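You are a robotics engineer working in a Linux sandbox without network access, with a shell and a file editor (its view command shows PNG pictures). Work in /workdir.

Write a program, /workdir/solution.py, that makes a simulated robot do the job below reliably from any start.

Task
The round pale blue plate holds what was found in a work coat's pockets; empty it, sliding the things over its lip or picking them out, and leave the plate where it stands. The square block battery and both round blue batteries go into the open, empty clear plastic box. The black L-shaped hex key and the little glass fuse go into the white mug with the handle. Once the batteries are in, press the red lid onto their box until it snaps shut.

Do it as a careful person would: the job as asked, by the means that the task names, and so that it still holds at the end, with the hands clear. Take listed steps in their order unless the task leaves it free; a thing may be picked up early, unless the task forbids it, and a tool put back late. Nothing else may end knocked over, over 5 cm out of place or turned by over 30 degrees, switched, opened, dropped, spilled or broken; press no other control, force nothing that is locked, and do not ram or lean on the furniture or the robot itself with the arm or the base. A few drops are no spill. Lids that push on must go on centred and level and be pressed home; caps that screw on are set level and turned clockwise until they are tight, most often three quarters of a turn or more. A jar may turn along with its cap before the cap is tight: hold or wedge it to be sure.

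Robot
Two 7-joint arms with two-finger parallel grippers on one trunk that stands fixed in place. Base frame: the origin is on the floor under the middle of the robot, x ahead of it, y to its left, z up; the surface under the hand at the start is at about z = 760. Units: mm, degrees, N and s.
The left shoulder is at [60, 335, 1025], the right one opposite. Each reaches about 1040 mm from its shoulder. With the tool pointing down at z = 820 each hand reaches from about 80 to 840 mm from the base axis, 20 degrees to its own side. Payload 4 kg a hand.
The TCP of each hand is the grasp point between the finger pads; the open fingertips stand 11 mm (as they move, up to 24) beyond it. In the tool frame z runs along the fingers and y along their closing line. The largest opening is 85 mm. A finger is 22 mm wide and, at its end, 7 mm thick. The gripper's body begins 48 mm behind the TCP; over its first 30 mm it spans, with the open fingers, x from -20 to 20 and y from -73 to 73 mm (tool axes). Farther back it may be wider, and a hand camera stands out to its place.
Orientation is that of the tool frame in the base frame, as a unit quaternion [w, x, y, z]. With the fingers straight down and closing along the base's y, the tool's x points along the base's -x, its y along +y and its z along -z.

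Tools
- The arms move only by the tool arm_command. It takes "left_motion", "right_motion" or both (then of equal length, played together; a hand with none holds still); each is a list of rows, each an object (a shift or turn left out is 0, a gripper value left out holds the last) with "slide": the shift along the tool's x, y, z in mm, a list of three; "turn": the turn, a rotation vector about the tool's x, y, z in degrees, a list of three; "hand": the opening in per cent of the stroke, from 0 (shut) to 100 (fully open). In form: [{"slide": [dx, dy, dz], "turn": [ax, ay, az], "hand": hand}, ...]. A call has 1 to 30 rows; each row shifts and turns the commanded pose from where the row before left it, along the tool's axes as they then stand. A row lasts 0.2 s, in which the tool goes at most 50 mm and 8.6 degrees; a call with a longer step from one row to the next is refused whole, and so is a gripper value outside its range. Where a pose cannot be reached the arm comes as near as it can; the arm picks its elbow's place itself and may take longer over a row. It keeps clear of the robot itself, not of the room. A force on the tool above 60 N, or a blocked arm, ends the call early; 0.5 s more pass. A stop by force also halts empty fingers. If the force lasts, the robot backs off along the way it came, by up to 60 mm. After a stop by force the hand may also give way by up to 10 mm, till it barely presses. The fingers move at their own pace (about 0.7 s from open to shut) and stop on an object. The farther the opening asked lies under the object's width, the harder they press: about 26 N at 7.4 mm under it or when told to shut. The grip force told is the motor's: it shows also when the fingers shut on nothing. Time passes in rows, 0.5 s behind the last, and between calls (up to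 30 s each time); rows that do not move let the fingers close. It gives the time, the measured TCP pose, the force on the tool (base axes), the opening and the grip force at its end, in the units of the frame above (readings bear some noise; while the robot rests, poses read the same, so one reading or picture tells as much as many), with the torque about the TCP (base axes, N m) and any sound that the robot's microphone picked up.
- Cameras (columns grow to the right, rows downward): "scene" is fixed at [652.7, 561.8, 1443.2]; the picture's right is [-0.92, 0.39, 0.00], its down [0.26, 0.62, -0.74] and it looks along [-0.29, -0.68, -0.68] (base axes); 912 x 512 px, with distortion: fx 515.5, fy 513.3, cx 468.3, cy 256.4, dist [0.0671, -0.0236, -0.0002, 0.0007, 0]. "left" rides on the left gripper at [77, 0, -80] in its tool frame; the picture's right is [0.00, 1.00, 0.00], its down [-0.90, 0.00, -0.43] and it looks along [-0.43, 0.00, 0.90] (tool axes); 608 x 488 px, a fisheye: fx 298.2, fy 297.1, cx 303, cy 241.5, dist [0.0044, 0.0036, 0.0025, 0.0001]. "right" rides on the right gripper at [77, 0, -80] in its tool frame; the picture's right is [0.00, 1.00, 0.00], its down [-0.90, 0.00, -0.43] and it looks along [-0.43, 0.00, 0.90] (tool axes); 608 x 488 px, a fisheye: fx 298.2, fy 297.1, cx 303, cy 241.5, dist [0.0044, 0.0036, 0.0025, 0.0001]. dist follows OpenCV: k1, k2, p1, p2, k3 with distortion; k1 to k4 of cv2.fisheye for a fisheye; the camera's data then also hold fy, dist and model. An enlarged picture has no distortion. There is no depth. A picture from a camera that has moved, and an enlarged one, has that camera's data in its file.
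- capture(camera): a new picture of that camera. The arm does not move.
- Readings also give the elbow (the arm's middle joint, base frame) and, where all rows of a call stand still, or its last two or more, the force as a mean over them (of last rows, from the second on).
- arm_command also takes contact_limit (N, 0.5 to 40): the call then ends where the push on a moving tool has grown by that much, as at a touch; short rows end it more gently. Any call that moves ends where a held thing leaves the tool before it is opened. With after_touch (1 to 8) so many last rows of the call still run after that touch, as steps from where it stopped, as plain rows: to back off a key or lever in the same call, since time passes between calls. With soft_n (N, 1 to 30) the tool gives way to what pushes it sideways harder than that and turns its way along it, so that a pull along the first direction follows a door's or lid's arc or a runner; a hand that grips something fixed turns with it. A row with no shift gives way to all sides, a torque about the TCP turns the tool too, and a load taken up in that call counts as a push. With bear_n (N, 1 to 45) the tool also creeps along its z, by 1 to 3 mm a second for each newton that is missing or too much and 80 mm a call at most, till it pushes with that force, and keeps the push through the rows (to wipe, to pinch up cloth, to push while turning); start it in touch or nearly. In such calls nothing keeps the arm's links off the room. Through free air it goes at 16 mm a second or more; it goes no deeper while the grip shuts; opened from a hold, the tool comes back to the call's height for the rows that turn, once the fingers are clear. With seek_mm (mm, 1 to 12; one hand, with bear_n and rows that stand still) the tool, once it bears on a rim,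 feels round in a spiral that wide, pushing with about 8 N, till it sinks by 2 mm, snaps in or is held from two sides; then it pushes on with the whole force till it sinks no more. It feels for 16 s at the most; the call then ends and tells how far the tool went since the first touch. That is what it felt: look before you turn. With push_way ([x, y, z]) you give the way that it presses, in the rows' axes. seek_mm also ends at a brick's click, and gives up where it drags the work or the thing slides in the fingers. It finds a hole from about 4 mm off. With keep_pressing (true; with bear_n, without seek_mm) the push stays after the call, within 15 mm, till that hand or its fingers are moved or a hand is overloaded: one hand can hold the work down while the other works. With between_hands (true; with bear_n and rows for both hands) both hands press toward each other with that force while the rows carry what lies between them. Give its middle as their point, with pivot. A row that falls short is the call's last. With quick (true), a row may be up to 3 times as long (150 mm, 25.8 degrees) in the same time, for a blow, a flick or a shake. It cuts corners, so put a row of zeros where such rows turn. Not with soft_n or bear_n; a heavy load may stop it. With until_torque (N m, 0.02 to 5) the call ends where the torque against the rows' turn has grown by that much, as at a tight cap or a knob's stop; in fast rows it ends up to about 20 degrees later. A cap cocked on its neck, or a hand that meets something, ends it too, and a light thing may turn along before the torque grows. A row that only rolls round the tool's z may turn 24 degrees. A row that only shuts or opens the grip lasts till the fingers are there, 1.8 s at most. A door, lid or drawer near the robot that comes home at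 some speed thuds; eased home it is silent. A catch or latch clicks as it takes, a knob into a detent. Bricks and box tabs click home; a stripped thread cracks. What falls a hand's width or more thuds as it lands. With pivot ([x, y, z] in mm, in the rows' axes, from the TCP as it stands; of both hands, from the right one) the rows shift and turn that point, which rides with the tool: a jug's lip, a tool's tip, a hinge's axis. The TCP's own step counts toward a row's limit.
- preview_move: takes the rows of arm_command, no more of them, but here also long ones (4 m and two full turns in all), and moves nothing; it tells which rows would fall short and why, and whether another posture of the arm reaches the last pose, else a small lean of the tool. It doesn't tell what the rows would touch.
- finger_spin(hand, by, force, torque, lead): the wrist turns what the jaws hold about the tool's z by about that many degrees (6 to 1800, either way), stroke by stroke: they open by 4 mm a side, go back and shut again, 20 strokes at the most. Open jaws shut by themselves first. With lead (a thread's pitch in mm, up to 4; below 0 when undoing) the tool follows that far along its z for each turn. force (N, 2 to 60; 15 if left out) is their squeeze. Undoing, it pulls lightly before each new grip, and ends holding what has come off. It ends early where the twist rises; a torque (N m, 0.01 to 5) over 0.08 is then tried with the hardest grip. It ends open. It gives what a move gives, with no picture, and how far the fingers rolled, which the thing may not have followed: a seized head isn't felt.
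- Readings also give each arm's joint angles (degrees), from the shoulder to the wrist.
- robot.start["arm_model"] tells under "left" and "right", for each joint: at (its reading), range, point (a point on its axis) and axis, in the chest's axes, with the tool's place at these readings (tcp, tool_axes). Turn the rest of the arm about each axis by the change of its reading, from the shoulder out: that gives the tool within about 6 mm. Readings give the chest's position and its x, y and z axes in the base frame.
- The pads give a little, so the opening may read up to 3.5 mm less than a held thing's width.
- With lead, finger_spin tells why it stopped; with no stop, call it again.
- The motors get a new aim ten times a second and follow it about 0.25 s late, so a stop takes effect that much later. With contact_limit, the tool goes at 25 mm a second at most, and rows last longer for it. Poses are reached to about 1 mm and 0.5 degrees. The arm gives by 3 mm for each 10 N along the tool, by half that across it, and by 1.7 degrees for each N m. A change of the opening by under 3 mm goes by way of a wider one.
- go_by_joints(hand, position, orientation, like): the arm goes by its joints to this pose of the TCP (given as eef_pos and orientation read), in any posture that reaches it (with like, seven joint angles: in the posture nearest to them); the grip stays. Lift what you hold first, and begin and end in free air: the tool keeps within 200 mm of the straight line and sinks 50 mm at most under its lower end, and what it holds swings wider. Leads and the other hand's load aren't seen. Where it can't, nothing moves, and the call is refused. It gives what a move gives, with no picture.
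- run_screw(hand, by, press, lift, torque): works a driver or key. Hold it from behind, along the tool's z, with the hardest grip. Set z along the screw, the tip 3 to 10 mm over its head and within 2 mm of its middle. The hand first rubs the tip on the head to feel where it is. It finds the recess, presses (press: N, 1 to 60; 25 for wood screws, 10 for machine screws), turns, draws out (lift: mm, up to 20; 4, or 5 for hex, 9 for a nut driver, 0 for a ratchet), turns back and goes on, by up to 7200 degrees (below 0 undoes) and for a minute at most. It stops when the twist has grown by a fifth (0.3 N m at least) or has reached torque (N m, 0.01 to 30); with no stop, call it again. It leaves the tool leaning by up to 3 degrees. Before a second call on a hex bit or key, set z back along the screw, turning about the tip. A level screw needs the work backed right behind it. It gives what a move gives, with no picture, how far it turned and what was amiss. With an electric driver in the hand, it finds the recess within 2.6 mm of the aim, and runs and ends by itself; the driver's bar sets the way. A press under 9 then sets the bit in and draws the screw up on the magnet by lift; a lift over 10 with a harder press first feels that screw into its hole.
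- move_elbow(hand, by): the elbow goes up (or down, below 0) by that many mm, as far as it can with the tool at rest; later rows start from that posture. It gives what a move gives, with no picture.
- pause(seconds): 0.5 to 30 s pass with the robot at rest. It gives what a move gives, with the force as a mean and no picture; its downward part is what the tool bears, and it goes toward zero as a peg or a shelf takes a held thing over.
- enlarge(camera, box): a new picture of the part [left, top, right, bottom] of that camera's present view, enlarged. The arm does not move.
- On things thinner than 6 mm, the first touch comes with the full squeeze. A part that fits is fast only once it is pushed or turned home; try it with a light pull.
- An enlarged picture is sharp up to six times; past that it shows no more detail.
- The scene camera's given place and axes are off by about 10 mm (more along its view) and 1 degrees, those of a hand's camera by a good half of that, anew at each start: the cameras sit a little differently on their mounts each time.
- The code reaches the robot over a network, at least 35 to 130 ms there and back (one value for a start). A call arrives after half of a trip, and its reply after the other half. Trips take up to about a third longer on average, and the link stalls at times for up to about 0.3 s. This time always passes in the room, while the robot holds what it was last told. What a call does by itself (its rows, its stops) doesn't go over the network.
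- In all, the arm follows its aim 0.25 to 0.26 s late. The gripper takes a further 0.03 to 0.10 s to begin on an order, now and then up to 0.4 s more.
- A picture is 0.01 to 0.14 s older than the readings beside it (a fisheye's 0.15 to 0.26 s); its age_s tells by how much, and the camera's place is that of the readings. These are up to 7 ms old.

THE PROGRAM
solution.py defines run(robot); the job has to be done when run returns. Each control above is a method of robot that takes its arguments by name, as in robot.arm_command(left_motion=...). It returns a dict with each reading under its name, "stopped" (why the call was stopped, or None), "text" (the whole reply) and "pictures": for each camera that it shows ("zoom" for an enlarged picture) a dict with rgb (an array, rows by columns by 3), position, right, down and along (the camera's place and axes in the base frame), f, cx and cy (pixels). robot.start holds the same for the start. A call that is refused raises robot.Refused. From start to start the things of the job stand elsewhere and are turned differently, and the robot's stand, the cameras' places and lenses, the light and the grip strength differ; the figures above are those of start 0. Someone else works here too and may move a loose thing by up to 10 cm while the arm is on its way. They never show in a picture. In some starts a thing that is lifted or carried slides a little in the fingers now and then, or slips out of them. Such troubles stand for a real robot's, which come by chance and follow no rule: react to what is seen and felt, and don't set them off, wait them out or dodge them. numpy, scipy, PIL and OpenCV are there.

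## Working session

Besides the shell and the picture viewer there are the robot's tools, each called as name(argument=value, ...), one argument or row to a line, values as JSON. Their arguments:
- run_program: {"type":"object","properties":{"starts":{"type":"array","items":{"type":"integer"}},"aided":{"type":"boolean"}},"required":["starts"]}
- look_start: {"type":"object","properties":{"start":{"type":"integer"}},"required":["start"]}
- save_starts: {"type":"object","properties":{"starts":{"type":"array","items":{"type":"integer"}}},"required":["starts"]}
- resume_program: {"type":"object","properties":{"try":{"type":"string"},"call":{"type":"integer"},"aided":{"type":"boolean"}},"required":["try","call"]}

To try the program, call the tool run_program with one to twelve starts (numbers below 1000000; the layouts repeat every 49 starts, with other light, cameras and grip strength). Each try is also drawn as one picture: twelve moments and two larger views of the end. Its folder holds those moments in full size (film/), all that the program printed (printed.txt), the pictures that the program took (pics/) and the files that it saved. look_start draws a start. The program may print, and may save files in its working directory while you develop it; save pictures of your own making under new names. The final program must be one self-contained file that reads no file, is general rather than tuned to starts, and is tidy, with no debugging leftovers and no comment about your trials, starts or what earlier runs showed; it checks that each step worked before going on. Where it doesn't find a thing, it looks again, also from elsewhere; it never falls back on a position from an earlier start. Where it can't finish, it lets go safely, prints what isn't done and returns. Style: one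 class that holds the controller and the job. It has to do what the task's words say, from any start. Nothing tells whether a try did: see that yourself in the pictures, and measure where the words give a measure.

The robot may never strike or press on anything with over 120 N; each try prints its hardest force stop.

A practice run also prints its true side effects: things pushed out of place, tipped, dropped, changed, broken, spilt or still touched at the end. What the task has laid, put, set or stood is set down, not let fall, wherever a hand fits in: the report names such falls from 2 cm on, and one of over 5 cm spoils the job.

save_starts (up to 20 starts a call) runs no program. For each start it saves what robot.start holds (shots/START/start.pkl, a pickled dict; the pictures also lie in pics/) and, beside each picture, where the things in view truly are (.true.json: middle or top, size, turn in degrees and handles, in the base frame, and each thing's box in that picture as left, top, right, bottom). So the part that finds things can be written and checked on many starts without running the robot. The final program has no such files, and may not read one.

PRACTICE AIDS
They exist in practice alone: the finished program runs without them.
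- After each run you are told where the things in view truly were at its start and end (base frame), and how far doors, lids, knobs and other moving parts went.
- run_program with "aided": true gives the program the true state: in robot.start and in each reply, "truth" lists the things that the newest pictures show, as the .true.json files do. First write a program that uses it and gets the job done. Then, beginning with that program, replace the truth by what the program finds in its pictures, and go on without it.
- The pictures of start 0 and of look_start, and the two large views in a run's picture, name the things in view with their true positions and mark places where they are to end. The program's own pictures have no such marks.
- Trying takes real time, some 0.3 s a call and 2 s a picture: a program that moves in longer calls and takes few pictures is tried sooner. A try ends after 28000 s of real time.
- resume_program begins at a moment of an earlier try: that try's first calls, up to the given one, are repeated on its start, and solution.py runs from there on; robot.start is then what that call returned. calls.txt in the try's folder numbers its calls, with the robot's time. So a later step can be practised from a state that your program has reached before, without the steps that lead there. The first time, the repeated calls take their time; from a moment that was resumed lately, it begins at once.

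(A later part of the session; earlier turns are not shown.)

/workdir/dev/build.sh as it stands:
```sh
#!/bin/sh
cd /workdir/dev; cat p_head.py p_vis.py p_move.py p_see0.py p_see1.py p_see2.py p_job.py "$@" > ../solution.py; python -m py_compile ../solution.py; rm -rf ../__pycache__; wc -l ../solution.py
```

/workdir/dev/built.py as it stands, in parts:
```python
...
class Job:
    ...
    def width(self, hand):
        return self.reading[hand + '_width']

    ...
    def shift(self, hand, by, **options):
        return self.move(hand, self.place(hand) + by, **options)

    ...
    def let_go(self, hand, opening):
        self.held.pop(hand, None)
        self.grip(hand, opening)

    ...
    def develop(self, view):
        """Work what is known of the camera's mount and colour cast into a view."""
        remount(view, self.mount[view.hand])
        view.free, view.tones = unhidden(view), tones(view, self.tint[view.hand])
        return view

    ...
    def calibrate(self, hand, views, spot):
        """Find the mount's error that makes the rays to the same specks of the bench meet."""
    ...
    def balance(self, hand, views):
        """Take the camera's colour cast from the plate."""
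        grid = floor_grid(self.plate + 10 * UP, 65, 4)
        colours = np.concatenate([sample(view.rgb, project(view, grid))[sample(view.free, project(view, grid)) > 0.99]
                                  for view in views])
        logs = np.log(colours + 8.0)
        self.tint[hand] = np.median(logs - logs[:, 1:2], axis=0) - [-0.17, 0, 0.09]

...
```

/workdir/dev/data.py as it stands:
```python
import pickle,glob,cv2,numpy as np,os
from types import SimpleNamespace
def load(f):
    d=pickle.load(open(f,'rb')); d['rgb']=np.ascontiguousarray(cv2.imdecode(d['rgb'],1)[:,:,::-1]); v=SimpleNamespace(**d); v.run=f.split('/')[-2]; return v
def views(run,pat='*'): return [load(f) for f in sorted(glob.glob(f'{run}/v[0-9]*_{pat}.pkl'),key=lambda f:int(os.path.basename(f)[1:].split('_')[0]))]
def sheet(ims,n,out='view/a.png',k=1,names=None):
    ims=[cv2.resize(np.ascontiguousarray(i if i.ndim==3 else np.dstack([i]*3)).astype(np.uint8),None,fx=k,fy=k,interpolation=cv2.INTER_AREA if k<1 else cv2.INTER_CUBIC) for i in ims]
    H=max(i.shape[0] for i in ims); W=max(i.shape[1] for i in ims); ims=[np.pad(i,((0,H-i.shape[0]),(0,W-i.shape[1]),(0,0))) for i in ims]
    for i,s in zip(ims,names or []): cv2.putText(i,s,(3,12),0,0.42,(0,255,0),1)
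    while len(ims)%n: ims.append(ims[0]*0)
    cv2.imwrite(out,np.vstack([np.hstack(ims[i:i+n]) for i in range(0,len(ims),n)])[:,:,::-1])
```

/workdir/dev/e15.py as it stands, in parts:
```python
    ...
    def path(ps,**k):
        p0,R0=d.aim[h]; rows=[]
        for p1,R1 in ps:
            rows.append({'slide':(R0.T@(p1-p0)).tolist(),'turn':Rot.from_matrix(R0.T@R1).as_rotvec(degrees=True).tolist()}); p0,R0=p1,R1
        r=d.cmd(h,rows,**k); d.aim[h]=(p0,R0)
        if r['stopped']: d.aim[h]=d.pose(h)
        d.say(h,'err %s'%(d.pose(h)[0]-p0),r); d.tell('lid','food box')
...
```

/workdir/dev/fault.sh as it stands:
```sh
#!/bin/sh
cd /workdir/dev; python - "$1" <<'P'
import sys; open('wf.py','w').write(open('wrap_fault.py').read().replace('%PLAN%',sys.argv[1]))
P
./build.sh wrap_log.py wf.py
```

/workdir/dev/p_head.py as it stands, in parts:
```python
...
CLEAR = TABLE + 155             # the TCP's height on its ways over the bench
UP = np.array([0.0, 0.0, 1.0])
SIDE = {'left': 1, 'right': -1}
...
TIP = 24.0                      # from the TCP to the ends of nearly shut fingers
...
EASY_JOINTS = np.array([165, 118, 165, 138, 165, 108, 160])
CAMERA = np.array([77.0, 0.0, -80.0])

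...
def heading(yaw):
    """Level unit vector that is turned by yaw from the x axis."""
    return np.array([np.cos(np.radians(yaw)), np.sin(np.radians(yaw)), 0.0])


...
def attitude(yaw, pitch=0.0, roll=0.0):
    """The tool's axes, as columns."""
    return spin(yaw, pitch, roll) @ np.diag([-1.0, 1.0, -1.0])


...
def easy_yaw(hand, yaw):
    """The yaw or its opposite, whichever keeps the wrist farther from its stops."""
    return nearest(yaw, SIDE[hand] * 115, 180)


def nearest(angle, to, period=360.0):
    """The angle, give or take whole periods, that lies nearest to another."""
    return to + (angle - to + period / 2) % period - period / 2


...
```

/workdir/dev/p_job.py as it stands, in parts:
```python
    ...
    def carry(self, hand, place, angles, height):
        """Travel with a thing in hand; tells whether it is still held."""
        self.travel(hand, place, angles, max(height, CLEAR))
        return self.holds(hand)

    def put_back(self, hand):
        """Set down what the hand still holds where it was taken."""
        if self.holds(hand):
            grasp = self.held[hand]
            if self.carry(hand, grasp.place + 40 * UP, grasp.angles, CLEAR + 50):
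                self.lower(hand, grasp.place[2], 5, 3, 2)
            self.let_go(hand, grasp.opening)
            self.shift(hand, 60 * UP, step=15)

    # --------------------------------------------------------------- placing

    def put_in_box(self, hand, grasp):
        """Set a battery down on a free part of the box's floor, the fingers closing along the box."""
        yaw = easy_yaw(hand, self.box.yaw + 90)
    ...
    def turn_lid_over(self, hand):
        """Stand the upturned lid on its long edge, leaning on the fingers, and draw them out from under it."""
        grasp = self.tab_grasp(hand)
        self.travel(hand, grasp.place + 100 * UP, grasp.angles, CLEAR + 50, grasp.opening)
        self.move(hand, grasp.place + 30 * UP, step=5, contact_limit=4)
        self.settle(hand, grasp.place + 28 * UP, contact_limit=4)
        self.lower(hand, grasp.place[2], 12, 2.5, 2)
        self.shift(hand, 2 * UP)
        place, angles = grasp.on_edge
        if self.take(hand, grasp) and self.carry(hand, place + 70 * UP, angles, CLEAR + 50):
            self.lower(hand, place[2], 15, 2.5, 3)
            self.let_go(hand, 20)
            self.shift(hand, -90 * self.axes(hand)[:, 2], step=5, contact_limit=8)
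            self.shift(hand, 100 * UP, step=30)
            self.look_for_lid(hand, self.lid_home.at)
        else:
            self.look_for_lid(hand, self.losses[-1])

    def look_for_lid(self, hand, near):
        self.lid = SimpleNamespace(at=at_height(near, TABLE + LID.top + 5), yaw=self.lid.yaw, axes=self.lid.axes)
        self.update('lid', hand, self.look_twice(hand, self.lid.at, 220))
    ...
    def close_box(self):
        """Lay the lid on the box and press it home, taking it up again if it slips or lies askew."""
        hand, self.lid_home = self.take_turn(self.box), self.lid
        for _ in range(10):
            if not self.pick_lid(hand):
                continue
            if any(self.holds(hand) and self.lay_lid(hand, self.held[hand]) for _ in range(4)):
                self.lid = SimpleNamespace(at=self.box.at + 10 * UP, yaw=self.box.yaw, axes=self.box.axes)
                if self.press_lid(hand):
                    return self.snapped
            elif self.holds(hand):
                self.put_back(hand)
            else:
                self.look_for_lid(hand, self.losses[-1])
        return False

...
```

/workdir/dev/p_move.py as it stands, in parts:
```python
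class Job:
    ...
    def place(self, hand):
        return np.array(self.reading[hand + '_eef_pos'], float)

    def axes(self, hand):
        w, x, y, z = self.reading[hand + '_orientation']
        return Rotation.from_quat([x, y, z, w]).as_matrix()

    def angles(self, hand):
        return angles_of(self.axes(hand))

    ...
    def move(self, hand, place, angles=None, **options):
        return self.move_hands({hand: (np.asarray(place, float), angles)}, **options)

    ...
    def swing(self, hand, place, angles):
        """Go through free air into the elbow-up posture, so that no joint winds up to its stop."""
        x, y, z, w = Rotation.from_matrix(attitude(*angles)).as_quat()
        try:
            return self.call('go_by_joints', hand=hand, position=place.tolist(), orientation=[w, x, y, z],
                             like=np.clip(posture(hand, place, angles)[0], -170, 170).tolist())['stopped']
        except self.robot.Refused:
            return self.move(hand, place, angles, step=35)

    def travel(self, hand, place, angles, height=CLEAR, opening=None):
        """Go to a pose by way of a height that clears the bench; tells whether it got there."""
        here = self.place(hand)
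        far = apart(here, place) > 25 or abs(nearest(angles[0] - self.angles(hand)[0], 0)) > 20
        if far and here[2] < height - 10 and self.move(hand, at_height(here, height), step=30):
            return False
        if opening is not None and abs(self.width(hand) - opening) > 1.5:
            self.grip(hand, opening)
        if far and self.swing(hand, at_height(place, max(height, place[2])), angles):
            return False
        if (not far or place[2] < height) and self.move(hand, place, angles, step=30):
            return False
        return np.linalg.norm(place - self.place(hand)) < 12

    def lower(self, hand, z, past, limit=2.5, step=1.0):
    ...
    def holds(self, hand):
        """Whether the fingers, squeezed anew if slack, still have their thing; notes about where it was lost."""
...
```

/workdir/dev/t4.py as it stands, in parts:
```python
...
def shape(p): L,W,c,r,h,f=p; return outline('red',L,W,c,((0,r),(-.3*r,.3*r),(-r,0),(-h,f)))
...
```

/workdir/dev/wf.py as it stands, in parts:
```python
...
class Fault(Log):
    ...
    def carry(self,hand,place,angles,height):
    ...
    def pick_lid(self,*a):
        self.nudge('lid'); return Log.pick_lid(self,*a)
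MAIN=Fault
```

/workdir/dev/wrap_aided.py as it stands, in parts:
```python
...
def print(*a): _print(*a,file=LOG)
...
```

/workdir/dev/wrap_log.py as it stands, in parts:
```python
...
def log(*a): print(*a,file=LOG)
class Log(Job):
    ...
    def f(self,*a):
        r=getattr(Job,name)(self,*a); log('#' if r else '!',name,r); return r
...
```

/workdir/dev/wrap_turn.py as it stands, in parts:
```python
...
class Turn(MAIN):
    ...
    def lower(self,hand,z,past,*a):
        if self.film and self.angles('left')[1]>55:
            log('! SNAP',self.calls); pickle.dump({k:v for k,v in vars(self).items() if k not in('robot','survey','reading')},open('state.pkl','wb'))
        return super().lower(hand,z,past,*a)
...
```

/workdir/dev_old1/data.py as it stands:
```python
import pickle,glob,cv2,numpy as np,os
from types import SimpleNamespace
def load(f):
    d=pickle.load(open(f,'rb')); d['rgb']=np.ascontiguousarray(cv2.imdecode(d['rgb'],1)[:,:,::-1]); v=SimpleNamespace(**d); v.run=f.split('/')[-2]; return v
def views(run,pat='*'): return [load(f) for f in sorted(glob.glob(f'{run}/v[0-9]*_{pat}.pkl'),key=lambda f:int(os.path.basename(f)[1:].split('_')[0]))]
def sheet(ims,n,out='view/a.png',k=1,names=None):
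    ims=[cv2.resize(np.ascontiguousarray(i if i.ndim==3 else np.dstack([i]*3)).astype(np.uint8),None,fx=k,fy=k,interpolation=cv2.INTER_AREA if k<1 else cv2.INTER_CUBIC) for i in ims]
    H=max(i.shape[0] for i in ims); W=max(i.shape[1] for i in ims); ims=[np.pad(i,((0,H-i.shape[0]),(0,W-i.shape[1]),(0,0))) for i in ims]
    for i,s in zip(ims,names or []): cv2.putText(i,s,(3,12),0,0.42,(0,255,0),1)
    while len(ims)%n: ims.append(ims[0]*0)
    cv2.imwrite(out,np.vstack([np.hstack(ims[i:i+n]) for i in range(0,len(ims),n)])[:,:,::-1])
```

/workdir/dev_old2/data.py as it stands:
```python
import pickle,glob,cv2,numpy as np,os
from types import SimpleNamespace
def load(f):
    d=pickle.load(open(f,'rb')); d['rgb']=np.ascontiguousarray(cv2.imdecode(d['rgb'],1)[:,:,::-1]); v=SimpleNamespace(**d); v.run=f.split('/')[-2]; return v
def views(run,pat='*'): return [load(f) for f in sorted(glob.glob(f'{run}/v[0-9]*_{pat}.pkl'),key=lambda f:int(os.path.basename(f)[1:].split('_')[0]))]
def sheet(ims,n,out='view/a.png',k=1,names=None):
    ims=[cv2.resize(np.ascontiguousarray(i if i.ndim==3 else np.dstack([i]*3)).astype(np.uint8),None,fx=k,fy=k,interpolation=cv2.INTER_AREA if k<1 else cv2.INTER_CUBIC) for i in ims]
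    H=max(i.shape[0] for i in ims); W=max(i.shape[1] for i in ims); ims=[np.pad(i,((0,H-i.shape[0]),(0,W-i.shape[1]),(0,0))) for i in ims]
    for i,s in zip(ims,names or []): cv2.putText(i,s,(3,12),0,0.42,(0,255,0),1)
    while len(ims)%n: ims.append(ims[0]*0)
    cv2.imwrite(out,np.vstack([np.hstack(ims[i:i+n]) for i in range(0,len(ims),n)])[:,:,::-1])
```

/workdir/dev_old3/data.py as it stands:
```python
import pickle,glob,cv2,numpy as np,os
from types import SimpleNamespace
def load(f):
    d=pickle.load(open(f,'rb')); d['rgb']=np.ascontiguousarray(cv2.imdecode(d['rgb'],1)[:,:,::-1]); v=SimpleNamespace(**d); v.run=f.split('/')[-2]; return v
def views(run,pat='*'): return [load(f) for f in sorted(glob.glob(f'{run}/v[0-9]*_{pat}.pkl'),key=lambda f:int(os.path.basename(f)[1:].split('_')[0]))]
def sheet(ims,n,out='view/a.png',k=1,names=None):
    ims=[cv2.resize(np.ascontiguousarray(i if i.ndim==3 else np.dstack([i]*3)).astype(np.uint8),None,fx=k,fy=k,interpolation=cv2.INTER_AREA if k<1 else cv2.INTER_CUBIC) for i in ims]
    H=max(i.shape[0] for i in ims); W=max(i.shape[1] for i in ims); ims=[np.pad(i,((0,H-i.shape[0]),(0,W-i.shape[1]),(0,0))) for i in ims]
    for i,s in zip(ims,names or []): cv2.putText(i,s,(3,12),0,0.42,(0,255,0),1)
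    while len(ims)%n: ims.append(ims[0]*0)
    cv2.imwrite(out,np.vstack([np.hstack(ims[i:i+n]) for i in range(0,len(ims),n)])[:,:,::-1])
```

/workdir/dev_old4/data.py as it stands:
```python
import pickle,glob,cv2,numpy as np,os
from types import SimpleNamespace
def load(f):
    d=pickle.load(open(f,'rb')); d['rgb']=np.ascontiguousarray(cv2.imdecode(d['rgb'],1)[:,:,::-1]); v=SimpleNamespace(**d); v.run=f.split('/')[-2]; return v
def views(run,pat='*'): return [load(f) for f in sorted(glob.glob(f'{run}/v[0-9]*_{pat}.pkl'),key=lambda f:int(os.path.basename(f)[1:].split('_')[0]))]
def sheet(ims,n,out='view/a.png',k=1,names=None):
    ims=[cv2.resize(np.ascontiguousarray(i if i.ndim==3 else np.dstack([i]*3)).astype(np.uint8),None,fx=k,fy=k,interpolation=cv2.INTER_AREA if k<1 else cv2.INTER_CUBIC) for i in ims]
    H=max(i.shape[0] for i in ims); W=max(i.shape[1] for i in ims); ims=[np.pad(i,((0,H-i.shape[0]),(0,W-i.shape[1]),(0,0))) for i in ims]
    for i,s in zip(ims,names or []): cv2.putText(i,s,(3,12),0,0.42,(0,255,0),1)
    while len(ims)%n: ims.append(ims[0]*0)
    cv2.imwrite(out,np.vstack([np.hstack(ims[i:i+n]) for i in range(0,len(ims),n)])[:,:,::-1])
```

```bash
cd /workdir; ls -l --time-style=full-iso runs/034_*/log.txt runs/034_*/solution.py | cut -c25-120; grep -A30 'tab grasp' runs/034_start25/log.txt | cut -c1-250 | tail -26; tail -12 runs/034_start25/calls.txt | cut -c1-200
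```

```text
 10483 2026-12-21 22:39:27.487681388 +0000 runs/034_start25/log.txt
 73197 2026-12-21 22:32:52.217316268 +0000 runs/034_start25/solution.py
 10438 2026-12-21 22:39:37.435680941 +0000 runs/034_start4/log.txt
 73197 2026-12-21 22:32:54.457709971 +0000 runs/034_start4/solution.py
  144.1 l swing<turn_lid_over        [651.5 -27.8 965.1] [ -5 -24  10] w 30.7 g 0.1 Fz -0.5 
  145.1 l turn_lid_over<turn_lid_over [652.  -26.6 931.3] [ -5 -24  10] w 30.7 g 0.1 Fz -0.1 
  148.7 l turn_lid_over<turn_lid_over [649.7 -28.6 859.1] [ -5 -24  10] w 30.7 g 0.0 Fz 0.0 
  149.5 l settle<turn_lid_over       [651.4 -26.9 859.2] [ -5 -24  10] w 30.7 g 0.0 Fz -0.3 
  154.4 l lower<lower                [651.3 -27.1 823.2] [ -5 -24  10] w 30.7 g 0.1 Fz 1.5 the force on the tool changed by as much as w
  155.1 l turn_lid_over<turn_lid_over [651.  -27.1 824.9] [ -5 -24  10] w 30.7 g 0.0 Fz -0.4 
  156.3 l grip<take                  [651.4 -27.4 825.9] [ -5 -24  10] w 3.5 g 38.2 Fz 0.9 
  157.6 l take<turn_lid_over         [651.3 -26.9 845.4] [ -5 -24  10] w 3.5 g 38.1 Fz -0.7 
  159.0 l carry<carry                [652.5 -24.4 964.6] [ -5 -24  10] w 3.5 g 38.5 Fz -0.9 
! REFUSED go_by_joints it found no way there; nothing moved
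  161.3 l swing<carry                [670.8 -53.2 964.1] [-36  -7   9] w 3.5 g 37.9 Fz -0.7  left hand out of reach, approached as far as the arm can: row 6 (row 6: joint 7 at its end (1 is at 
  162.3 l swing<carry                [671.5 -52.  965. ] [-36  -6   9] w 3.5 g 38.5 Fz -0.2  left hand out of reach, approached as far as the arm can: row 1 (row 1: joint 7 at its end (1 is at 
  163.3 l carry<carry                [671.7 -52.  963.8] [-36  -6   9] w 3.5 g 37.9 Fz -0.9  left hand out of reach, approached as far as the arm can: row 1 (row 1: joint 7 at its end (1 is at 
  164.1 l carry<carry                [671.9 -52.3 964. ] [-37  -6  10] w 3.5 g 38.3 Fz -0.7  left hand out of reach, approached as far as the arm can: row 1 (row 1: joint 7 at its end (1 is at 
  169.1 l lower<lower                [671.  -52.4 899.5] [-37  -6   9] w 3.5 g 38.3 Fz 0.0 
  174.1 l lower<lower                [670.3 -52.8 841.2] [-37  -6   9] w 3.5 g 38.2 Fz 1.6 the force on the tool changed by as much as w
  175.6 l lower<lower                [670.5 -52.9 839.9] [-37  -6   9] w 3.5 g 38.7 Fz 2.3 the force on the tool changed by as much as w
  176.5 l grip<let_go                [669.6 -52.8 838.8] [-37  -6   9] w 20.1 g 0.0 Fz 0.4 
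  180.9 l turn_lid_over<turn_lid_over [654.5 -59.4 927. ] [-37  -6   9] w 20.1 g 0.1 Fz -0.3 
  183.1 l turn_lid_over<turn_lid_over [ 653.8  -57.  1002.6] [-37  -6   9] w 20.1 g 0.1 Fz -0.2  left hand out of reach, approached as far as the arm can: row 4 (row 4: joint 7 at its end (1 is at 
  184.4 l grip<look_down             [ 653.8  -57.1 1002.9] [-37  -6   9] w 85.3 g 0.0 Fz 0.0 
  192.8 l swing<look_down            [726.7 -18.2 915. ] [135  20   0] w 85.3 g 0.0 Fz -0.8 
  193.6 l look_down<look_twice       [727.1 -17.2 910.5] [135  20   0] w 85.3 g 0.1 Fz 0.8 
  196.2 l swing<look_down            [ 791.2 -112.1  914.8] [135  35   0] w 85.3 g 0.0 Fz -0.5 
  197.2 l look_down<look_twice       [ 791.9 -112.8  902.9] [135  35   0] w 85.3 g 0.0 Fz 0.5 
! update 25_look_for_lid_l lid False [ 626.  -121.1  796.1] 47.3 tilt 20.9 share 0.75 moved 134.3 err [1.7 2.8] -1.7 tilt 157 z [760.0, 814.0]
119 176.5 s arm_command
120 180.9 s arm_command
121 183.1 s arm_command
122 184.4 s arm_command
123 192.8 s go_by_joints
124 193.6 s arm_command
125 194.7 s pause
126 194.7 s capture
127 196.2 s go_by_joints
128 197.2 s arm_command
129 198.2 s pause
130 198.2 s capture
```

```bash
cd /workdir; grep -c 'out of reach\|short' runs/031_*/log.txt runs/029_*/log.txt | grep -v ':0'; grep -n 'capture' runs/034_start25/calls.txt | tail -4; grep -n 'capture' runs/034_start4/calls.txt | tail -4; cd dev; python - <<'P'
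def sub(f,a,b):
    s=open(f).read(); assert s.count(a)==1,(f,a,s.count(a)); open(f,'w').write(s.replace(a,b))
sub('p_move.py','''        return np.linalg.norm(place - self.place(hand)) < 12
''','''        askew = Rotation.from_matrix(self.axes(hand).T @ attitude(*angles)).magnitude()
        return np.linalg.norm(place - self.place(hand)) < 12 and np.degrees(askew) < 6
''')
sub('p_move.py','''        except self.robot.Refused:
            return self.move(hand, place, angles, step=35)
''','''        except self.robot.Refused:
            start, end = self.angles(hand), np.r_[angles, 0.0][:3]
            halfway = (nearest(start, [EASY_YAW * SIDE[hand], 0, 0]) + nearest(end, [EASY_YAW * SIDE[hand], 0, 0])) / 2
            return (self.move(hand, (self.place(hand) + place) / 2, halfway, step=35)
                    or self.move(hand, place, angles, step=35))
''')
sub('p_head.py','''    return nearest(yaw, SIDE[hand] * 115, 180)''','''    return nearest(yaw, SIDE[hand] * EASY_YAW, 180)''')
sub('p_head.py','''CAMERA = np''','''EASY_YAW = 115.0                # the middle of the left wrist's range; the right one's is the opposite
CAMERA = np''')
sub('p_job.py','''        """Travel with a thing in hand; tells whether it is still held."""
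        self.travel(hand, place, angles, max(height, CLEAR))
        return self.holds(hand)
''','''        """Travel with a thing in hand; tells whether both got there."""
        there = self.travel(hand, place, angles, max(height, CLEAR))
        return self.holds(hand) and there
''')
sub('p_job.py','''            if self.carry(hand, grasp.place + 40 * UP, grasp.angles, CLEAR + 50):
                self.lower(hand, grasp.place[2], 5, 3, 2)
''','''            self.carry(hand, grasp.place + 40 * UP, grasp.angles, CLEAR + 50)
            if self.holds(hand):
                self.lower(hand, grasp.place[2], 5, 3, 2)
''')
sub('p_job.py','''        else:
            self.look_for_lid(hand, self.losses[-1])

    def look_for_lid''','''        else:
            self.recover_lid(hand)

    def recover_lid(self, hand):
        """Set the lid down if it is still held, or else see where it fell."""
        if self.holds(hand):
            self.put_back(hand)
        else:
            self.look_for_lid(hand, self.losses[-1])

    def look_for_lid''')
sub('p_job.py','''            elif self.holds(hand):
                self.put_back(hand)
            else:
                self.look_for_lid(hand, self.losses[-1])
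''','''            else:
                self.recover_lid(hand)
''')
P
cat > wrap_res.py <<'P'


def restore(J,run,tag):
    sys.path.insert(0,'/workdir/dev'); import data
    V=data.views('/workdir/runs/'+run); last=next(v for v in V if v.tag.startswith(tag)); s=last.state
    J.plate=s['plate']; J.box,J.mug,J.lid=(SimpleNamespace(**s[k]) for k in('box','mug','lid')); J.lid_home=SimpleNamespace(**next(v.state['lid'] for v in V if v.state['lid']))
    for h in SIDE:
        J.mount[h]=[v for v in V if v.hand==h][-1].mount; S=[J.develop(v) for v in V if v.hand==h and 'survey' in v.tag]
        if not J.mount[h].any(): J.calibrate(h,S,J.plate+[10,-150,0])
        J.balance(h,S); J.survey+=[J.develop(v) for v in S]
def run(robot):
    J=Turn(robot); restore(J,'034_start25' if robot.start['left_eef_pos'][0]>XX else '034_start4','24')
    try: J.pick_lid('left')
    except Stop: pass
    except Exception: log('! EXC',traceback.format_exc())
P
sed -i 's/XX/0/' wrap_res.py; ./build.sh wrap_log.py wf.py wrap_turn.py wrap_res.py
```

```text
96:96 131.3 s capture
101:101 138.0 s capture
126:126 194.7 s capture
130:130 198.2 s capture
123:123 183.1 s capture
127:127 188.6 s capture
131:131 194.3 s capture
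135:135 199.8 s capture
1361 ../solution.py
```

resume_program(
  try="034_start25",
  call=101,
  aided=true,
)

```text
start 25: the program ran to its end; ended at 141 s after 3 calls; force stops 0; side effects: none; picture: runs/035_start25/film.png
truly, at the start (base frame, mm): block battery middle [579.0, -53.0, 788.0], turned -90.0 degrees; food box middle [640.0, 290.0, 797.0], turned -90.0 degrees; aa battery middle [528.0, 6.0, 771.0], turned -94.0 degrees; aa battery middle [497.0, -32.0, 772.0], turned -88.0 degrees; glass fuse middle [589.0, 17.0, 767.0], turned -90.0 degrees; mug middle [470.0, -335.0, 807.0], turned -48.0 degrees; hex key middle [551.0, -20.0, 767.0], turned 0.0 degrees; precision screwdriver middle [427.0, 184.0, 772.0], turned 10.0 degrees; screwdriver swivel cap middle [430.0, 117.0, 769.0], turned to 0.0 degrees (shut 0.0, open 360.0); old toothbrush middle [448.0, 251.0, 771.0], turned -79.0 degrees; thin black cable middle [473.0, 100.0, 763.0]; white wire middle [422.0, -88.0, 762.0]; brown wire middle [429.0, -81.0, 762.0]; red wire tangle middle [408.0, -82.0, 762.0], turned -89.0 degrees; tweezer leaf middle [490.0, 311.0, 767.0], turned to 3.2 degrees (shut 3.0, open 0.0); bent tweezers middle [495.0, 319.0, 763.0], turned 41.0 degrees
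truly, at the end (base frame, mm): food box middle [640.0, 290.0, 796.0], turned -90.0 degrees; aa battery middle [528.0, 6.0, 772.0], turned -94.0 degrees; aa battery middle [497.0, -32.0, 772.0], turned -88.0 degrees; glass fuse middle [589.0, 17.0, 767.0], turned -90.0 degrees; mug middle [470.0, -335.0, 807.0], turned -48.0 degrees; hex key middle [551.0, -20.0, 767.0], turned 0.0 degrees; plate middle [547.0, -18.0, 774.0], turned -90.0 degrees; lid middle [738.0, -94.0, 778.0], turned -80.0 degrees; extension lead coupler middle [682.0, 29.0, 768.0], turned -57.0 degrees; extension lead plug middle [723.0, 61.0, 768.0], turned -51.0 degrees; brown wire middle [429.0, -81.0, 762.0]; white wire middle [422.0, -88.0, 762.0]; black extension lead middle [601.0, 122.0, 765.0]; red wire tangle middle [408.0, -82.0, 762.0], turned -89.0 degrees; thin black cable middle [473.0, 100.0, 763.0]; kitchen scale middle [770.0, -290.0, 769.0], turned -90.0 degrees
truly, parts that move: screwdriver swivel cap turns from 0 (shut) to 360 (open) degrees: 0 at the start, 0 to 0 on the way, 0 at the end; tweezer leaf turns from 3 (shut) to 0 (open) degrees: 3.2 at the start, 3.2 to 3.2 on the way, 3.2 at the end; kitchen scale tare button slides from 0 (shut) to 2 (open) mm: -0 at the start, -0 to -0 on the way, -0 at the end
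```

```bash
cd /workdir; R=$(ls -d runs/035*); grep -h '^!' $R/log.txt | cut -c1-220; cd dev; python -c "
from data import *
F=sorted(glob.glob('../$R/z*.png')); I=[cv2.imread(f)[:,:,::-1] for f in F]; print(I[0].shape); sheet(I[-6:],3,'../view/a.png',440/I[0].shape[1],[f[-7:] for f in F[-6:]])"
```

```text
! update 00_pick_lid_l lid False [737.  -93.5 788.9] 100.0 tilt 2.3 share 1.00 moved 83.5 err [-0.7 -0.9] 0.0 tilt 0 z [770.0, 787.0]
! pick_lid FalseTraceback (most recent call last):
  File "<string>", line 3, in <module>
    F=sorted(glob.glob('../runs/035_start25/z*.png')); I=[cv2.imread(f)[:,:,::-1] for f in F]; print(I[0].shape); sheet(I[-6:],3,'../view/a.png',440/I[0].shape[1],[f[-7:] for f in F[-6:]])
                                                                                                     ~^^^
IndexError: list index out of range
```

```bash
cd /workdir/dev
python - <<'P'
def sub(f,a,b):
    s=open(f).read(); assert s.count(a)==1,(f,a,s.count(a)); open(f,'w').write(s.replace(a,b))
sub('p_job.py','''            self.let_go(hand, 20)
            self.shift(hand, -90 * self.axes(hand)[:, 2], step=5, contact_limit=8)
            self.shift(hand, 100 * UP, step=30)
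''','''            self.let_go(hand, grasp.opening)
            tips = self.place(hand) + TIP * self.axes(hand)[:, 2]
            for back, pitch in ((30, angles[1]), (60, 20), (100, 20)):
                lean = (angles[0], pitch)
                self.move(hand, tips + back * heading(lean[0]) - TIP * attitude(*lean)[:, 2], lean, step=10)
            self.shift(hand, 100 * UP, step=30)
''')
P
cat > wrap_turn.py <<'P'


class Stop(Exception): pass
class Turn(MAIN):
    film=False; k=0; turns=0; picks=0
    def call(self,control,**a):
        r=super().call(control,**a)
        if self.film and self.angles('left')[1]>55: self.film=2
        if self.film==2 and control in('arm_command','go_by_joints') and self.place('left')[2]<850:
            s=self.robot.start['pictures']['scene']; p=self.lid_home.at+[-30,0,20]-np.array(s['position']); d=p@np.array(s['along'])
            u,v=s['cx']+s['f']*(p@np.array(s['right']))/d,s['cy']+s['f']*(p@np.array(s['down']))/d
            z=self.robot.enlarge(camera='scene',box=[int(u-110),int(v-70),int(u+110),int(v+70)])
            cv2.imwrite('z%02d.png'%self.k,z['pictures']['zoom']['rgb'][:,:,::-1])
            log('! z',self.k,self.place('left'),self.angles('left').round(),self.width('left'),[(x['centre'],x['yaw'],x.get('tilt'),x['foot_top_z']) for x in z.get('truth',[]) if x['name']=='lid']); self.k+=1
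        return r
    def carry(self,hand,*a):
        if hasattr(self.held[hand],'lid'):
            self.picks+=1
            if self.picks>5: raise Stop
            self.drops['lid']=[-0.9]
        elif hasattr(self.held[hand],'on_edge'): self.drops['lid']=[]
        return super().carry(hand,*a)
    def look_for_lid(self,*a):
        self.film=False; return super().look_for_lid(*a)
    def turn_lid_over(self,hand):
        self.film=1; super().turn_lid_over(hand); self.turns+=1
        if self.turns>=2: raise Stop
def run(robot):
    try: Turn(robot).run()
    except Stop: pass
    except Exception: log('! EXC',traceback.format_exc())
P
./fault.sh "dict(drop=[],frac=[-0.9],p=1,skip=['cell','fuse','key'])"; ./build.sh wrap_log.py wf.py wrap_turn.py
```

```text
1325 ../solution.py
1356 ../solution.py
```

run_program(
  starts=[25,4,20],
  aided=true,
)

```text
start 25: the program ran to its end; ended at 357 s after 254 calls; force stops 0; side effects: none; picture: runs/036_start25/film.png
truly, at the start (base frame, mm): block battery middle [579.0, -53.0, 788.0], turned -90.0 degrees; food box middle [640.0, 290.0, 797.0], turned -90.0 degrees; aa battery middle [528.0, 6.0, 771.0], turned -94.0 degrees; aa battery middle [497.0, -32.0, 772.0], turned -88.0 degrees; glass fuse middle [589.0, 17.0, 767.0], turned -90.0 degrees; mug middle [470.0, -335.0, 807.0], turned -48.0 degrees; hex key middle [551.0, -20.0, 767.0], turned 0.0 degrees; precision screwdriver middle [427.0, 184.0, 772.0], turned 10.0 degrees; screwdriver swivel cap middle [430.0, 117.0, 769.0], turned to 0.0 degrees (shut 0.0, open 360.0); old toothbrush middle [448.0, 251.0, 771.0], turned -79.0 degrees; thin black cable middle [473.0, 100.0, 763.0]; white wire middle [422.0, -88.0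, 762.0]; brown wire middle [429.0, -81.0, 762.0]; red wire tangle middle [408.0, -82.0, 762.0], turned -89.0 degrees; tweezer leaf middle [490.0, 311.0, 767.0], turned to 3.2 degrees (shut 3.0, open 0.0); bent tweezers middle [495.0, 319.0, 763.0], turned 41.0 degrees
truly, at the end (base frame, mm): food box middle [640.0, 290.0, 796.0], turned -90.0 degrees; aa battery middle [532.0, 6.0, 772.0], turned -94.0 degrees; aa battery middle [497.0, -32.0, 772.0], turned -88.0 degrees; mug middle [470.0, -335.0, 807.0], turned -48.0 degrees; hex key middle [551.0, -19.0, 767.0], turned 1.0 degrees; lid middle [781.0, -104.0, 778.0], turned -90.0 degrees; kitchen scale middle [770.0, -290.0, 769.0], turned -90.0 degrees; extension lead coupler middle [682.0, 29.0, 768.0], turned -57.0 degrees; extension lead plug middle [723.0, 61.0, 768.0], turned -51.0 degrees; alcohol dispenser middle [840.0, 140.0, 801.0], turned -90.0 degrees; kitchen scale tare button middle [684.0, -345.0, 779.0], slid to -0.0 (shut 0.0, open 2.0); plate middle [547.0, -18.0, 774.0], turned -90.0 degrees; desk lamp middle [1001.0, -290.0, 988.0], turned -90.0 degrees; black extension lead middle [601.0, 122.0, 765.0]; desk lamp switch middle [1073.0, -337.0, 782.0], slid to -0.0 (shut 0.0, open 2.0); clean cotton swab middle [830.0, 241.0, 762.0], turned -10.0 degrees
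truly, parts that move: screwdriver swivel cap turns from 0 (shut) to 360 (open) degrees: 0 at the start, 0 to 0 on the way, 0 at the end; tweezer leaf turns from 3 (shut) to 0 (open) degrees: 3.2 at the start, 3.2 to 3.2 on the way, 3.2 at the end; kitchen scale tare button slides from 0 (shut) to 2 (open) mm: -0 at the start, -0 to -0 on the way, -0 at the end; desk lamp switch slides from 0 (shut) to 2 (open) mm: -0 at the start, -0 to -0 on the way, -0 at the end

start 4: the program ran to its end; ended at 237 s after 163 calls; force stops 0; side effects: none; picture: runs/036_start4/film.png
truly, at the start (base frame, mm): block battery middle [529.0, -3.0, 788.0], turned -90.0 degrees; food box middle [590.0, 340.0, 797.0], turned -90.0 degrees; aa battery middle [478.0, 56.0, 771.0], turned -94.0 degrees; aa battery middle [447.0, 18.0, 772.0], turned -88.0 degrees; glass fuse middle [539.0, 67.0, 767.0], turned -90.0 degrees; mug middle [405.0, -309.0, 807.0], turned 91.0 degrees; hex key middle [501.0, 30.0, 767.0], turned 0.0 degrees; cross bit middle [374.0, 292.0, 775.0], turned 10.0 degrees; precision screwdriver middle [377.0, 234.0, 772.0], turned 10.0 degrees; old toothbrush middle [398.0, 301.0, 771.0], turned -79.0 degrees; screwdriver swivel cap middle [380.0, 167.0, 769.0], turned to 0.0 degrees (shut 0.0, open 360.0); plate middle [497.0, 32.0, 774.0], turned -90.0 degrees; thin black cable middle [423.0, 150.0, 763.0]; tweezer leaf middle [440.0, 361.0, 767.0], turned to 3.2 degrees (shut 3.0, open 0.0); brown wire middle [379.0, -31.0, 762.0]; white wire middle [372.0, -38.0, 762.0]
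truly, at the end (base frame, mm): block battery middle [589.0, 340.0, 794.0], turned 0.0 degrees; food box middle [590.0, 340.0, 796.0], turned -90.0 degrees; aa battery middle [485.0, 56.0, 772.0], turned -95.0 degrees; aa battery middle [447.0, 19.0, 772.0], turned -89.0 degrees; glass fuse middle [540.0, 67.0, 767.0], turned -91.0 degrees; mug middle [405.0, -309.0, 807.0], turned 91.0 degrees; hex key middle [501.0, 30.0, 767.0], turned -1.0 degrees; lid middle [723.0, -57.0, 778.0], turned 101.0 degrees; extension lead coupler middle [632.0, 79.0, 768.0], turned -57.0 degrees; extension lead plug middle [673.0, 111.0, 768.0], turned -51.0 degrees; kitchen scale middle [720.0, -240.0, 769.0], turned -90.0 degrees; alcohol dispenser middle [790.0, 190.0, 801.0], turned -90.0 degrees; plate middle [497.0, 33.0, 774.0], turned -91.0 degrees; kitchen scale tare button middle [634.0, -295.0, 779.0], slid to -0.0 (shut 0.0, open 2.0); black extension lead middle [551.0, 172.0, 765.0]; desk lamp middle [951.0, -240.0, 988.0], turned -90.0 degrees
truly, parts that move: screwdriver swivel cap turns from 0 (shut) to 360 (open) degrees: 0 at the start, 0 to 0 on the way, 0 at the end; tweezer leaf turns from 3 (shut) to 0 (open) degrees: 3.2 at the start, 3.2 to 3.2 on the way, 3.2 at the end; kitchen scale tare button slides from 0 (shut) to 2 (open) mm: -0 at the start, -0 to -0 on the way, -0 at the end; desk lamp switch slides from 0 (shut) to 2 (open) mm: -0 at the start, -0 to -0 on the way, -0 at the end

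start 20: the program ran to its end; ended at 337 s after 237 calls; force stops 0; side effects: none; picture: runs/036_start20/film.png
truly, at the start (base frame, mm): block battery middle [379.0, -53.0, 788.0], turned -90.0 degrees; food box middle [465.0, 287.0, 797.0], turned 91.0 degrees; aa battery middle [328.0, 8.0, 771.0], turned -94.0 degrees; aa battery middle [297.0, -32.0, 772.0], turned -88.0 degrees; glass fuse middle [389.0, 17.0, 767.0], turned -90.0 degrees; mug middle [384.0, -290.0, 807.0], turned 98.0 degrees; hex key middle [351.0, -20.0, 767.0], turned 0.0 degrees; lid middle [560.0, -100.0, 778.0], turned -90.0 degrees; plate middle [347.0, -18.0, 774.0], turned -90.0 degrees; extension lead coupler middle [482.0, 29.0, 768.0], turned -57.0 degrees; extension lead plug middle [523.0, 61.0, 768.0], turned -51.0 degrees; kitchen scale middle [570.0, -290.0, 769.0], turned -90.0 degrees; black extension lead middle [401.0, 122.0, 765.0]; kitchen scale tare button middle [484.0, -345.0, 779.0], slid to -0.0 (shut 0.0, open 2.0); brown wire middle [229.0, -81.0, 762.0]; white wire middle [222.0, -88.0, 762.0]
truly, at the end (base frame, mm): block battery middle [463.0, 287.0, 794.0], turned 1.0 degrees; food box middle [465.0, 287.0, 796.0], turned 91.0 degrees; aa battery middle [329.0, 8.0, 772.0], turned -94.0 degrees; aa battery middle [297.0, -32.0, 772.0], turned -88.0 degrees; glass fuse middle [389.0, 17.0, 767.0], turned -90.0 degrees; mug middle [384.0, -290.0, 807.0], turned 98.0 degrees; hex key middle [351.0, -20.0, 767.0], turned 0.0 degrees; lid middle [577.0, -94.0, 778.0], turned -94.0 degrees; extension lead coupler middle [482.0, 29.0, 768.0], turned -57.0 degrees; extension lead plug middle [523.0, 61.0, 768.0], turned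 -51.0 degrees; alcohol dispenser middle [640.0, 140.0, 801.0], turned -90.0 degrees; kitchen scale middle [570.0, -290.0, 769.0], turned -90.0 degrees; kitchen scale tare button middle [484.0, -345.0, 779.0], slid to -0.0 (shut 0.0, open 2.0); plate middle [347.0, -18.0, 774.0], turned -90.0 degrees; black extension lead middle [401.0, 122.0, 765.0]; desk lamp middle [801.0, -290.0, 988.0], turned -90.0 degrees
truly, parts that move: kitchen scale tare button slides from 0 (shut) to 2 (open) mm: -0 at the start, -0 to -0 on the way, -0 at the end; tweezer leaf turns from 3 (shut) to 0 (open) degrees: 3.2 at the start, 3.2 to 3.2 on the way, 3.2 at the end; screwdriver swivel cap turns from 0 (shut) to 360 (open) degrees: 0 at the start, 0 to 0 on the way, 0 at the end; desk lamp switch slides from 0 (shut) to 2 (open) mm: -0 at the start, -0 to -0 on the way, -0 at the end
```

```bash
cd /workdir; grep -h '^!' runs/036_*/log.txt | grep -v 'lost\|lay_lid\|pick_lid False' | cut -c1-150
```

```text
! DROPPED lid -0.9 [170.8 -80.7 146.1]
! update 22_look_for_lid_l lid False [ 452.9 -106.6  801.7] 85.9 tilt 10.8 share 0.92 moved 65.0 err [2.5 2.1] -0.1 tilt 164 z [756.0, 818.0]
! on its back True 164
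! tab grasp [106.5  -8.1  67.3] [ -7.9 -25.4   8.8] [ 218.  -167.5   46.8] [178.5  76. ] cost 0.0 {'name': 'lid', 'centre': [451.0, -104.0, 787.0], 's
! REFUSED go_by_joints it found no way there; nothing moved
! z 0 [ 563.6 -184.3  813.6] [179.  76.   0.] 3.7 [([593.0, -101.0, 815.0], 88.0, 64, [767.0, 862.0])]
! z 1 [ 564.  -185.3  806.3] [179.  76.   0.] 3.7 [([593.0, -103.0, 808.0], 88.0, 64, [760.0, 856.0])]
! z 2 [ 563.4 -185.3  806.2] [179.  76.   0.] 29.9 [([588.0, -100.0, 799.0], 102.0, 40, [760.0, 838.0])]
! z 3 [ 534.5 -184.7  806.3] [179.  76.   1.] 29.9 [([570.0, -105.0, 798.0], 95.0, 31, [757.0, 839.0])]
! z 4 [ 517.3 -184.3  822.5] [178.  20.  -0.] 29.9 [([569.0, -111.0, 778.0], 100.0, 0, [770.0, 787.0])]
! z 5 [ 479.2 -183.1  822.7] [179.  20.   0.] 29.9 [([569.0, -111.0, 778.0], 100.0, 0, [770.0, 787.0])]
! DROPPED lid -0.9 [ 180.  -100.5  147.1]
! update 28_look_for_lid_l lid False [ 579.5 -115.8  787.5] 97.3 tilt 0.5 share 1.00 moved 52.9 err [-0.8  0.6] 0.3 tilt 0 z [770.0, 787.0]
! DROPPED lid -0.9 [ 191.9 -100.6  146.5]
! update 31_look_for_lid_l lid False [ 492. -120.  799.] 87.9 tilt 18.5 share 0.85 moved 46.6 err [ 0.1 -4. ] -0.1 tilt 161 z [758.0, 816.0]
! on its back True 161
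! tab grasp [131.8 -21.3  47.8] [ -0.2 -41.9  -3.1] [ 218.  -167.5   46.8] [178.5  76. ] cost 0.0 {'name': 'lid', 'centre': [488.0, -120.0, 787.0], 's
! REFUSED go_by_joints it found no way there; nothing moved
! z 6 [ 564.1 -186.8  813.1] [178.  76.  -1.] 3.7 [([596.0, -104.0, 815.0], -92.0, 44, [775.0, 856.0])]
! z 7 [ 564.8 -186.7  798. ] [178.  76.  -0.] 3.7 [([597.0, -104.0, 800.0], -92.0, 44, [760.0, 841.0])]
! z 8 [ 564.8 -186.5  797.8] [178.  76.  -0.] 30.1 [([593.0, -95.0, 796.0], -86.0, 29, [757.0, 834.0])]
! z 9 [ 534.4 -185.6  797.9] [178.  76.  -0.] 30.1 [([576.0, -100.0, 796.0], -96.0, 29, [757.0, 834.0])]
! z 10 [ 519.9 -184.8  815.4] [178.  20.   0.] 30.1 [([577.0, -94.0, 778.0], -94.0, 0, [770.0, 787.0])]
! z 11 [ 481.1 -184.7  814.2] [178.  20.  -0.] 30.1 [([577.0, -94.0, 778.0], -94.0, 0, [770.0, 787.0])]
! update 34_look_for_lid_l lid False [576.3 -95.3 787.1] 86.1 tilt 0.6 share 1.00 moved 18.1 err [ 1.3 -0.6] 0.1 tilt 0 z [770.0, 787.0]
! DROPPED lid -0.9 [170.3 -76.3 146.4]
! update 22_look_for_lid_l lid False [ 654.3 -100.7  802.5] 84.9 tilt 10.2 share 0.88 moved 63.4 err [1.5 2.4] -0.1 tilt 163 z [756.0, 818.0]
! on its back True 163
! tab grasp [110.3  -3.5  68.1] [ -7.9 -22.5   8.4] [ 217.5 -166.8   46.8] [178.7  76. ] cost 0.0 {'name': 'lid', 'centre': [652.0, -99.0, 787.0], 'si
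! REFUSED go_by_joints it found no way there; nothing moved
! z 0 [ 764.5 -183.6  809. ] [179.  76.  -0.] 3.1 [([803.0, -101.0, 811.0], 87.0, 70, [762.0, 860.0])]
! z 1 [ 764.1 -183.6  806.6] [178.  76.  -0.] 3.1 [([802.0, -101.0, 809.0], 88.0, 70, [760.0, 859.0])]
! z 2 [ 764.4 -182.8  806.1] [178.  76.  -1.] 29.8 [([791.0, -98.0, 799.0], 99.0, 42, [760.0, 838.0])]
! z 3 [ 733.6 -183.1  806.2] [178.  76.  -0.] 29.8 [([771.0, -103.0, 798.0], 92.0, 31, [757.0, 840.0])]
! z 4 [ 721.5 -180.6  820.8] [179.  26.   1.] 29.8 [([772.0, -99.0, 778.0], 95.0, 0, [770.0, 787.0])]
! z 5 [ 678.5 -181.6  823.2] [178.  20.  -0.] 29.8 [([772.0, -99.0, 778.0], 95.0, 0, [770.0, 787.0])]
! DROPPED lid -0.9 [182.6 -76.1 145.6]
! update 28_look_for_lid_l lid False [750.  -85.9 786.4] 85.4 tilt 0.4 share 1.00 moved 21.8 err [0.1 0. ] 0.4 tilt 0 z [770.0, 787.0]
! DROPPED lid -0.9 [162.2 -56.6 145.9]
! update 31_look_for_lid_l lid False [649.  -87.7 799.6] 69.3 tilt 19.7 share 0.78 moved 61.9 err [-1.5 -3.7] -0.7 tilt 161 z [757.0, 822.0]
! REFUSED go_by_joints it found no way there; nothing moved
! on its back True 161
! tab grasp [122.2   9.2  65.4] [-23.1 -27.2   7.2] [ 217.5 -166.8   46.8] [178.7  76. ] cost 0.0 {'name': 'lid', 'centre': [646.0, -85.0, 789.0], 'si
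! REFUSED go_by_joints it found no way there; nothing moved
! z 6 [ 766.5 -182.9  814.1] [179.  76.   0.] 3.5 [([808.0, -101.0, 809.0], -93.0, 59, [762.0, 855.0])]
! z 7 [ 765.8 -183.9  811.4] [179.  77.  -0.] 3.5 [([807.0, -102.0, 807.0], -92.0, 58, [760.0, 854.0])]
! z 8 [ 765.3 -183.   811.5] [178.  76.  -1.] 3.5 [([807.0, -100.0, 807.0], -93.0, 59, [760.0, 854.0])]
! z 9 [ 766.6 -182.   811.2] [178.  76.  -0.] 29.8 [([799.0, -100.0, 800.0], -81.0, 33, [756.0, 844.0])]
! z 10 [ 735.4 -182.1  811.4] [-179.   76.    2.] 29.8 [([781.0, -106.0, 800.0], -92.0, 33, [756.0, 844.0])]
! z 11 [ 723.  -180.   825.3] [179.  26.   0.] 29.8 [([781.0, -104.0, 778.0], -90.0, 0, [770.0, 787.0])]
! z 12 [ 680.9 -180.4  828.7] [179.  20.  -0.] 29.8 [([781.0, -104.0, 778.0], -90.0, 0, [770.0, 787.0])]
! update 34_look_for_lid_l lid False [ 781.1 -105.   786.7] 90.2 tilt 0.4 share 1.00 moved 23.2 err [1.  0.1] 0.2 tilt 0 z [770.0, 787.0]
! DROPPED lid -0.9 [169.7 -83.2 146.2]
! update 22_look_for_lid_l lid False [601.8 -53.8 802.5] 85.3 tilt 11.1 share 0.90 moved 64.1 err [1.7 1.9] -0.7 tilt 164 z [756.0, 819.0]
! on its back True 164
! tab grasp [106.9  -7.   68.8] [ -8.1 -24.8   8.9] [ 216.5 -167.6   46.8] [178.3  76. ] cost 0.0 {'name': 'lid', 'centre': [600.0, -52.0, 787.0], 'si
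! REFUSED go_by_joints it found no way there; nothing moved
! REFUSED go_by_joints it found no way there; nothing moved
! on its back True 165
! tab grasp [104.3 -21.6  68.8] [ -8.6 -28.5  10.1] [ 216.5 -167.6   46.8] [178.3  76. ] cost 0.0 {'name': 'lid', 'centre': [601.0, -66.0, 787.0], 'si
! REFUSED go_by_joints it found no way there; nothing moved
! z 0 [ 714.7 -134.6  812.8] [178.  76.   0.] 3.5 [([745.0, -52.0, 816.0], 88.0, 62, [769.0, 864.0])]
! z 1 [ 714.5 -134.4  803.6] [178.  76.  -0.] 3.5 [([744.0, -52.0, 808.0], 88.0, 62, [760.0, 855.0])]
! z 2 [ 714.4 -134.4  803.4] [178.  76.  -0.] 29.9 [([739.0, -49.0, 797.0], 101.0, 39, [760.0, 835.0])]
! z 3 [ 684.  -133.5  804.8] [180.  76.   1.] 29.9 [([721.0, -54.0, 797.0], 94.0, 30, [757.0, 837.0])]
! z 4 [ 669.4 -133.8  818.8] [178.  20.  -0.] 29.9 [([723.0, -57.0, 778.0], 101.0, 0, [770.0, 787.0])]
! z 5 [ 629.8 -130.7  822.2] [178.  20.  -0.] 29.9 [([723.0, -57.0, 778.0], 101.0, 0, [770.0, 787.0])]
! update 26_look_for_lid_l lid False [722.5 -57.3 787.8] 100.6 tilt 1.1 share 0.98 moved 16.5 err [-0.2  0.6] -0.4 tilt 0 z [770.0, 787.0]
```

```bash
cd /workdir; grep -A28 -m1 'tab grasp' runs/036_start4/log.txt | cut -c1-260 | tail -22
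```

```text
  147.2 l turn_lid_over<turn_lid_over [604.   26.5 823.3] [ -8 -25   9] w 29.7 g 0.0 Fz -0.2 
  148.3 l grip<take                  [604.5  25.9 824.8] [ -8 -25   9] w 3.6 g 38.2 Fz 0.9 
  149.7 l take<turn_lid_over         [604.4  25.2 844.4] [ -8 -25   9] w 3.6 g 38.3 Fz -0.6 
  151.2 l carry<carry                [604.8  26.1 965.5] [ -8 -25   9] w 3.6 g 38.4 Fz -1.1 
! REFUSED go_by_joints it found no way there; nothing moved
  153.6 l swing<carry                [628.4  -9.6 965.8] [34 -2  7] w 3.6 g 38.4 Fz -0.2  left hand out of reach, approached as far as the arm can: row 8 (row 8: joint 4 at its end (1 is at 
  154.4 l swing<carry                [628.3  -9.7 965.1] [34 -2  7] w 3.6 g 38.1 Fz -0.2  left hand out of reach, approached as far as the arm can: row 1 (row 1: joint 4 at its end (1 is at 
  155.2 l carry<carry                [628.  -10.  963.3] [34 -2  7] w 3.6 g 38.3 Fz -1.3  left hand out of reach, approached as far as the arm can: row 1 (row 1: joint 4 at its end (1 is at 
! REFUSED go_by_joints it found no way there; nothing moved
  157.0 l swing<carry                [615.1   8.6 966. ] [ 13 -13   8] w 3.6 g 38.2 Fz -1.1 
  158.3 l swing<carry                [602.9  26.5 965.1] [ -8 -25   9] w 3.6 g 38.3 Fz -0.4 
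  159.7 l carry<carry                [603.4  26.  869.2] [ -8 -25   9] w 3.6 g 38.3 Fz 0.8 
  164.7 l lower<put_back             [604.4  24.9 824.4] [ -8 -25   8] w 3.6 g 38.3 Fz 1.6 
  165.4 l lower<put_back             [604.6  24.7 824.1] [ -8 -25   8] w 3.6 g 38.6 Fz 2.6 
  166.4 l grip<let_go                [603.8  24.6 822.8] [ -8 -25   9] w 30.0 g 0.0 Fz 2.3 
  167.7 l put_back<recover_lid       [603.8  24.6 882.7] [ -8 -25   9] w 30.0 g 0.0 Fz -0.7 
! pick_lid False
  168.8 l pick_lid<f                 [604.3  23.6 913.8] [ -8 -25   9] w 30.0 g 0.1 Fz 0.0 
  173.1 l swing<pick_lid             [589.9 -40.3 914.5] [92 11 17] w 30.0 g 0.2 Fz -0.2 
  173.8 l pick_lid<f                 [589.6 -41.9 903.8] [91 11 17] w 30.0 g 0.2 Fz 0.1 
# update 25_pick_lid_l lid True [602.7 -69.2 799.2] 86.2 tilt 15.8 share 0.96 moved 14.4 err [3.1 1.9] 0.2 tilt 165 z [756.0, 817.0]
! on its back True 165
```

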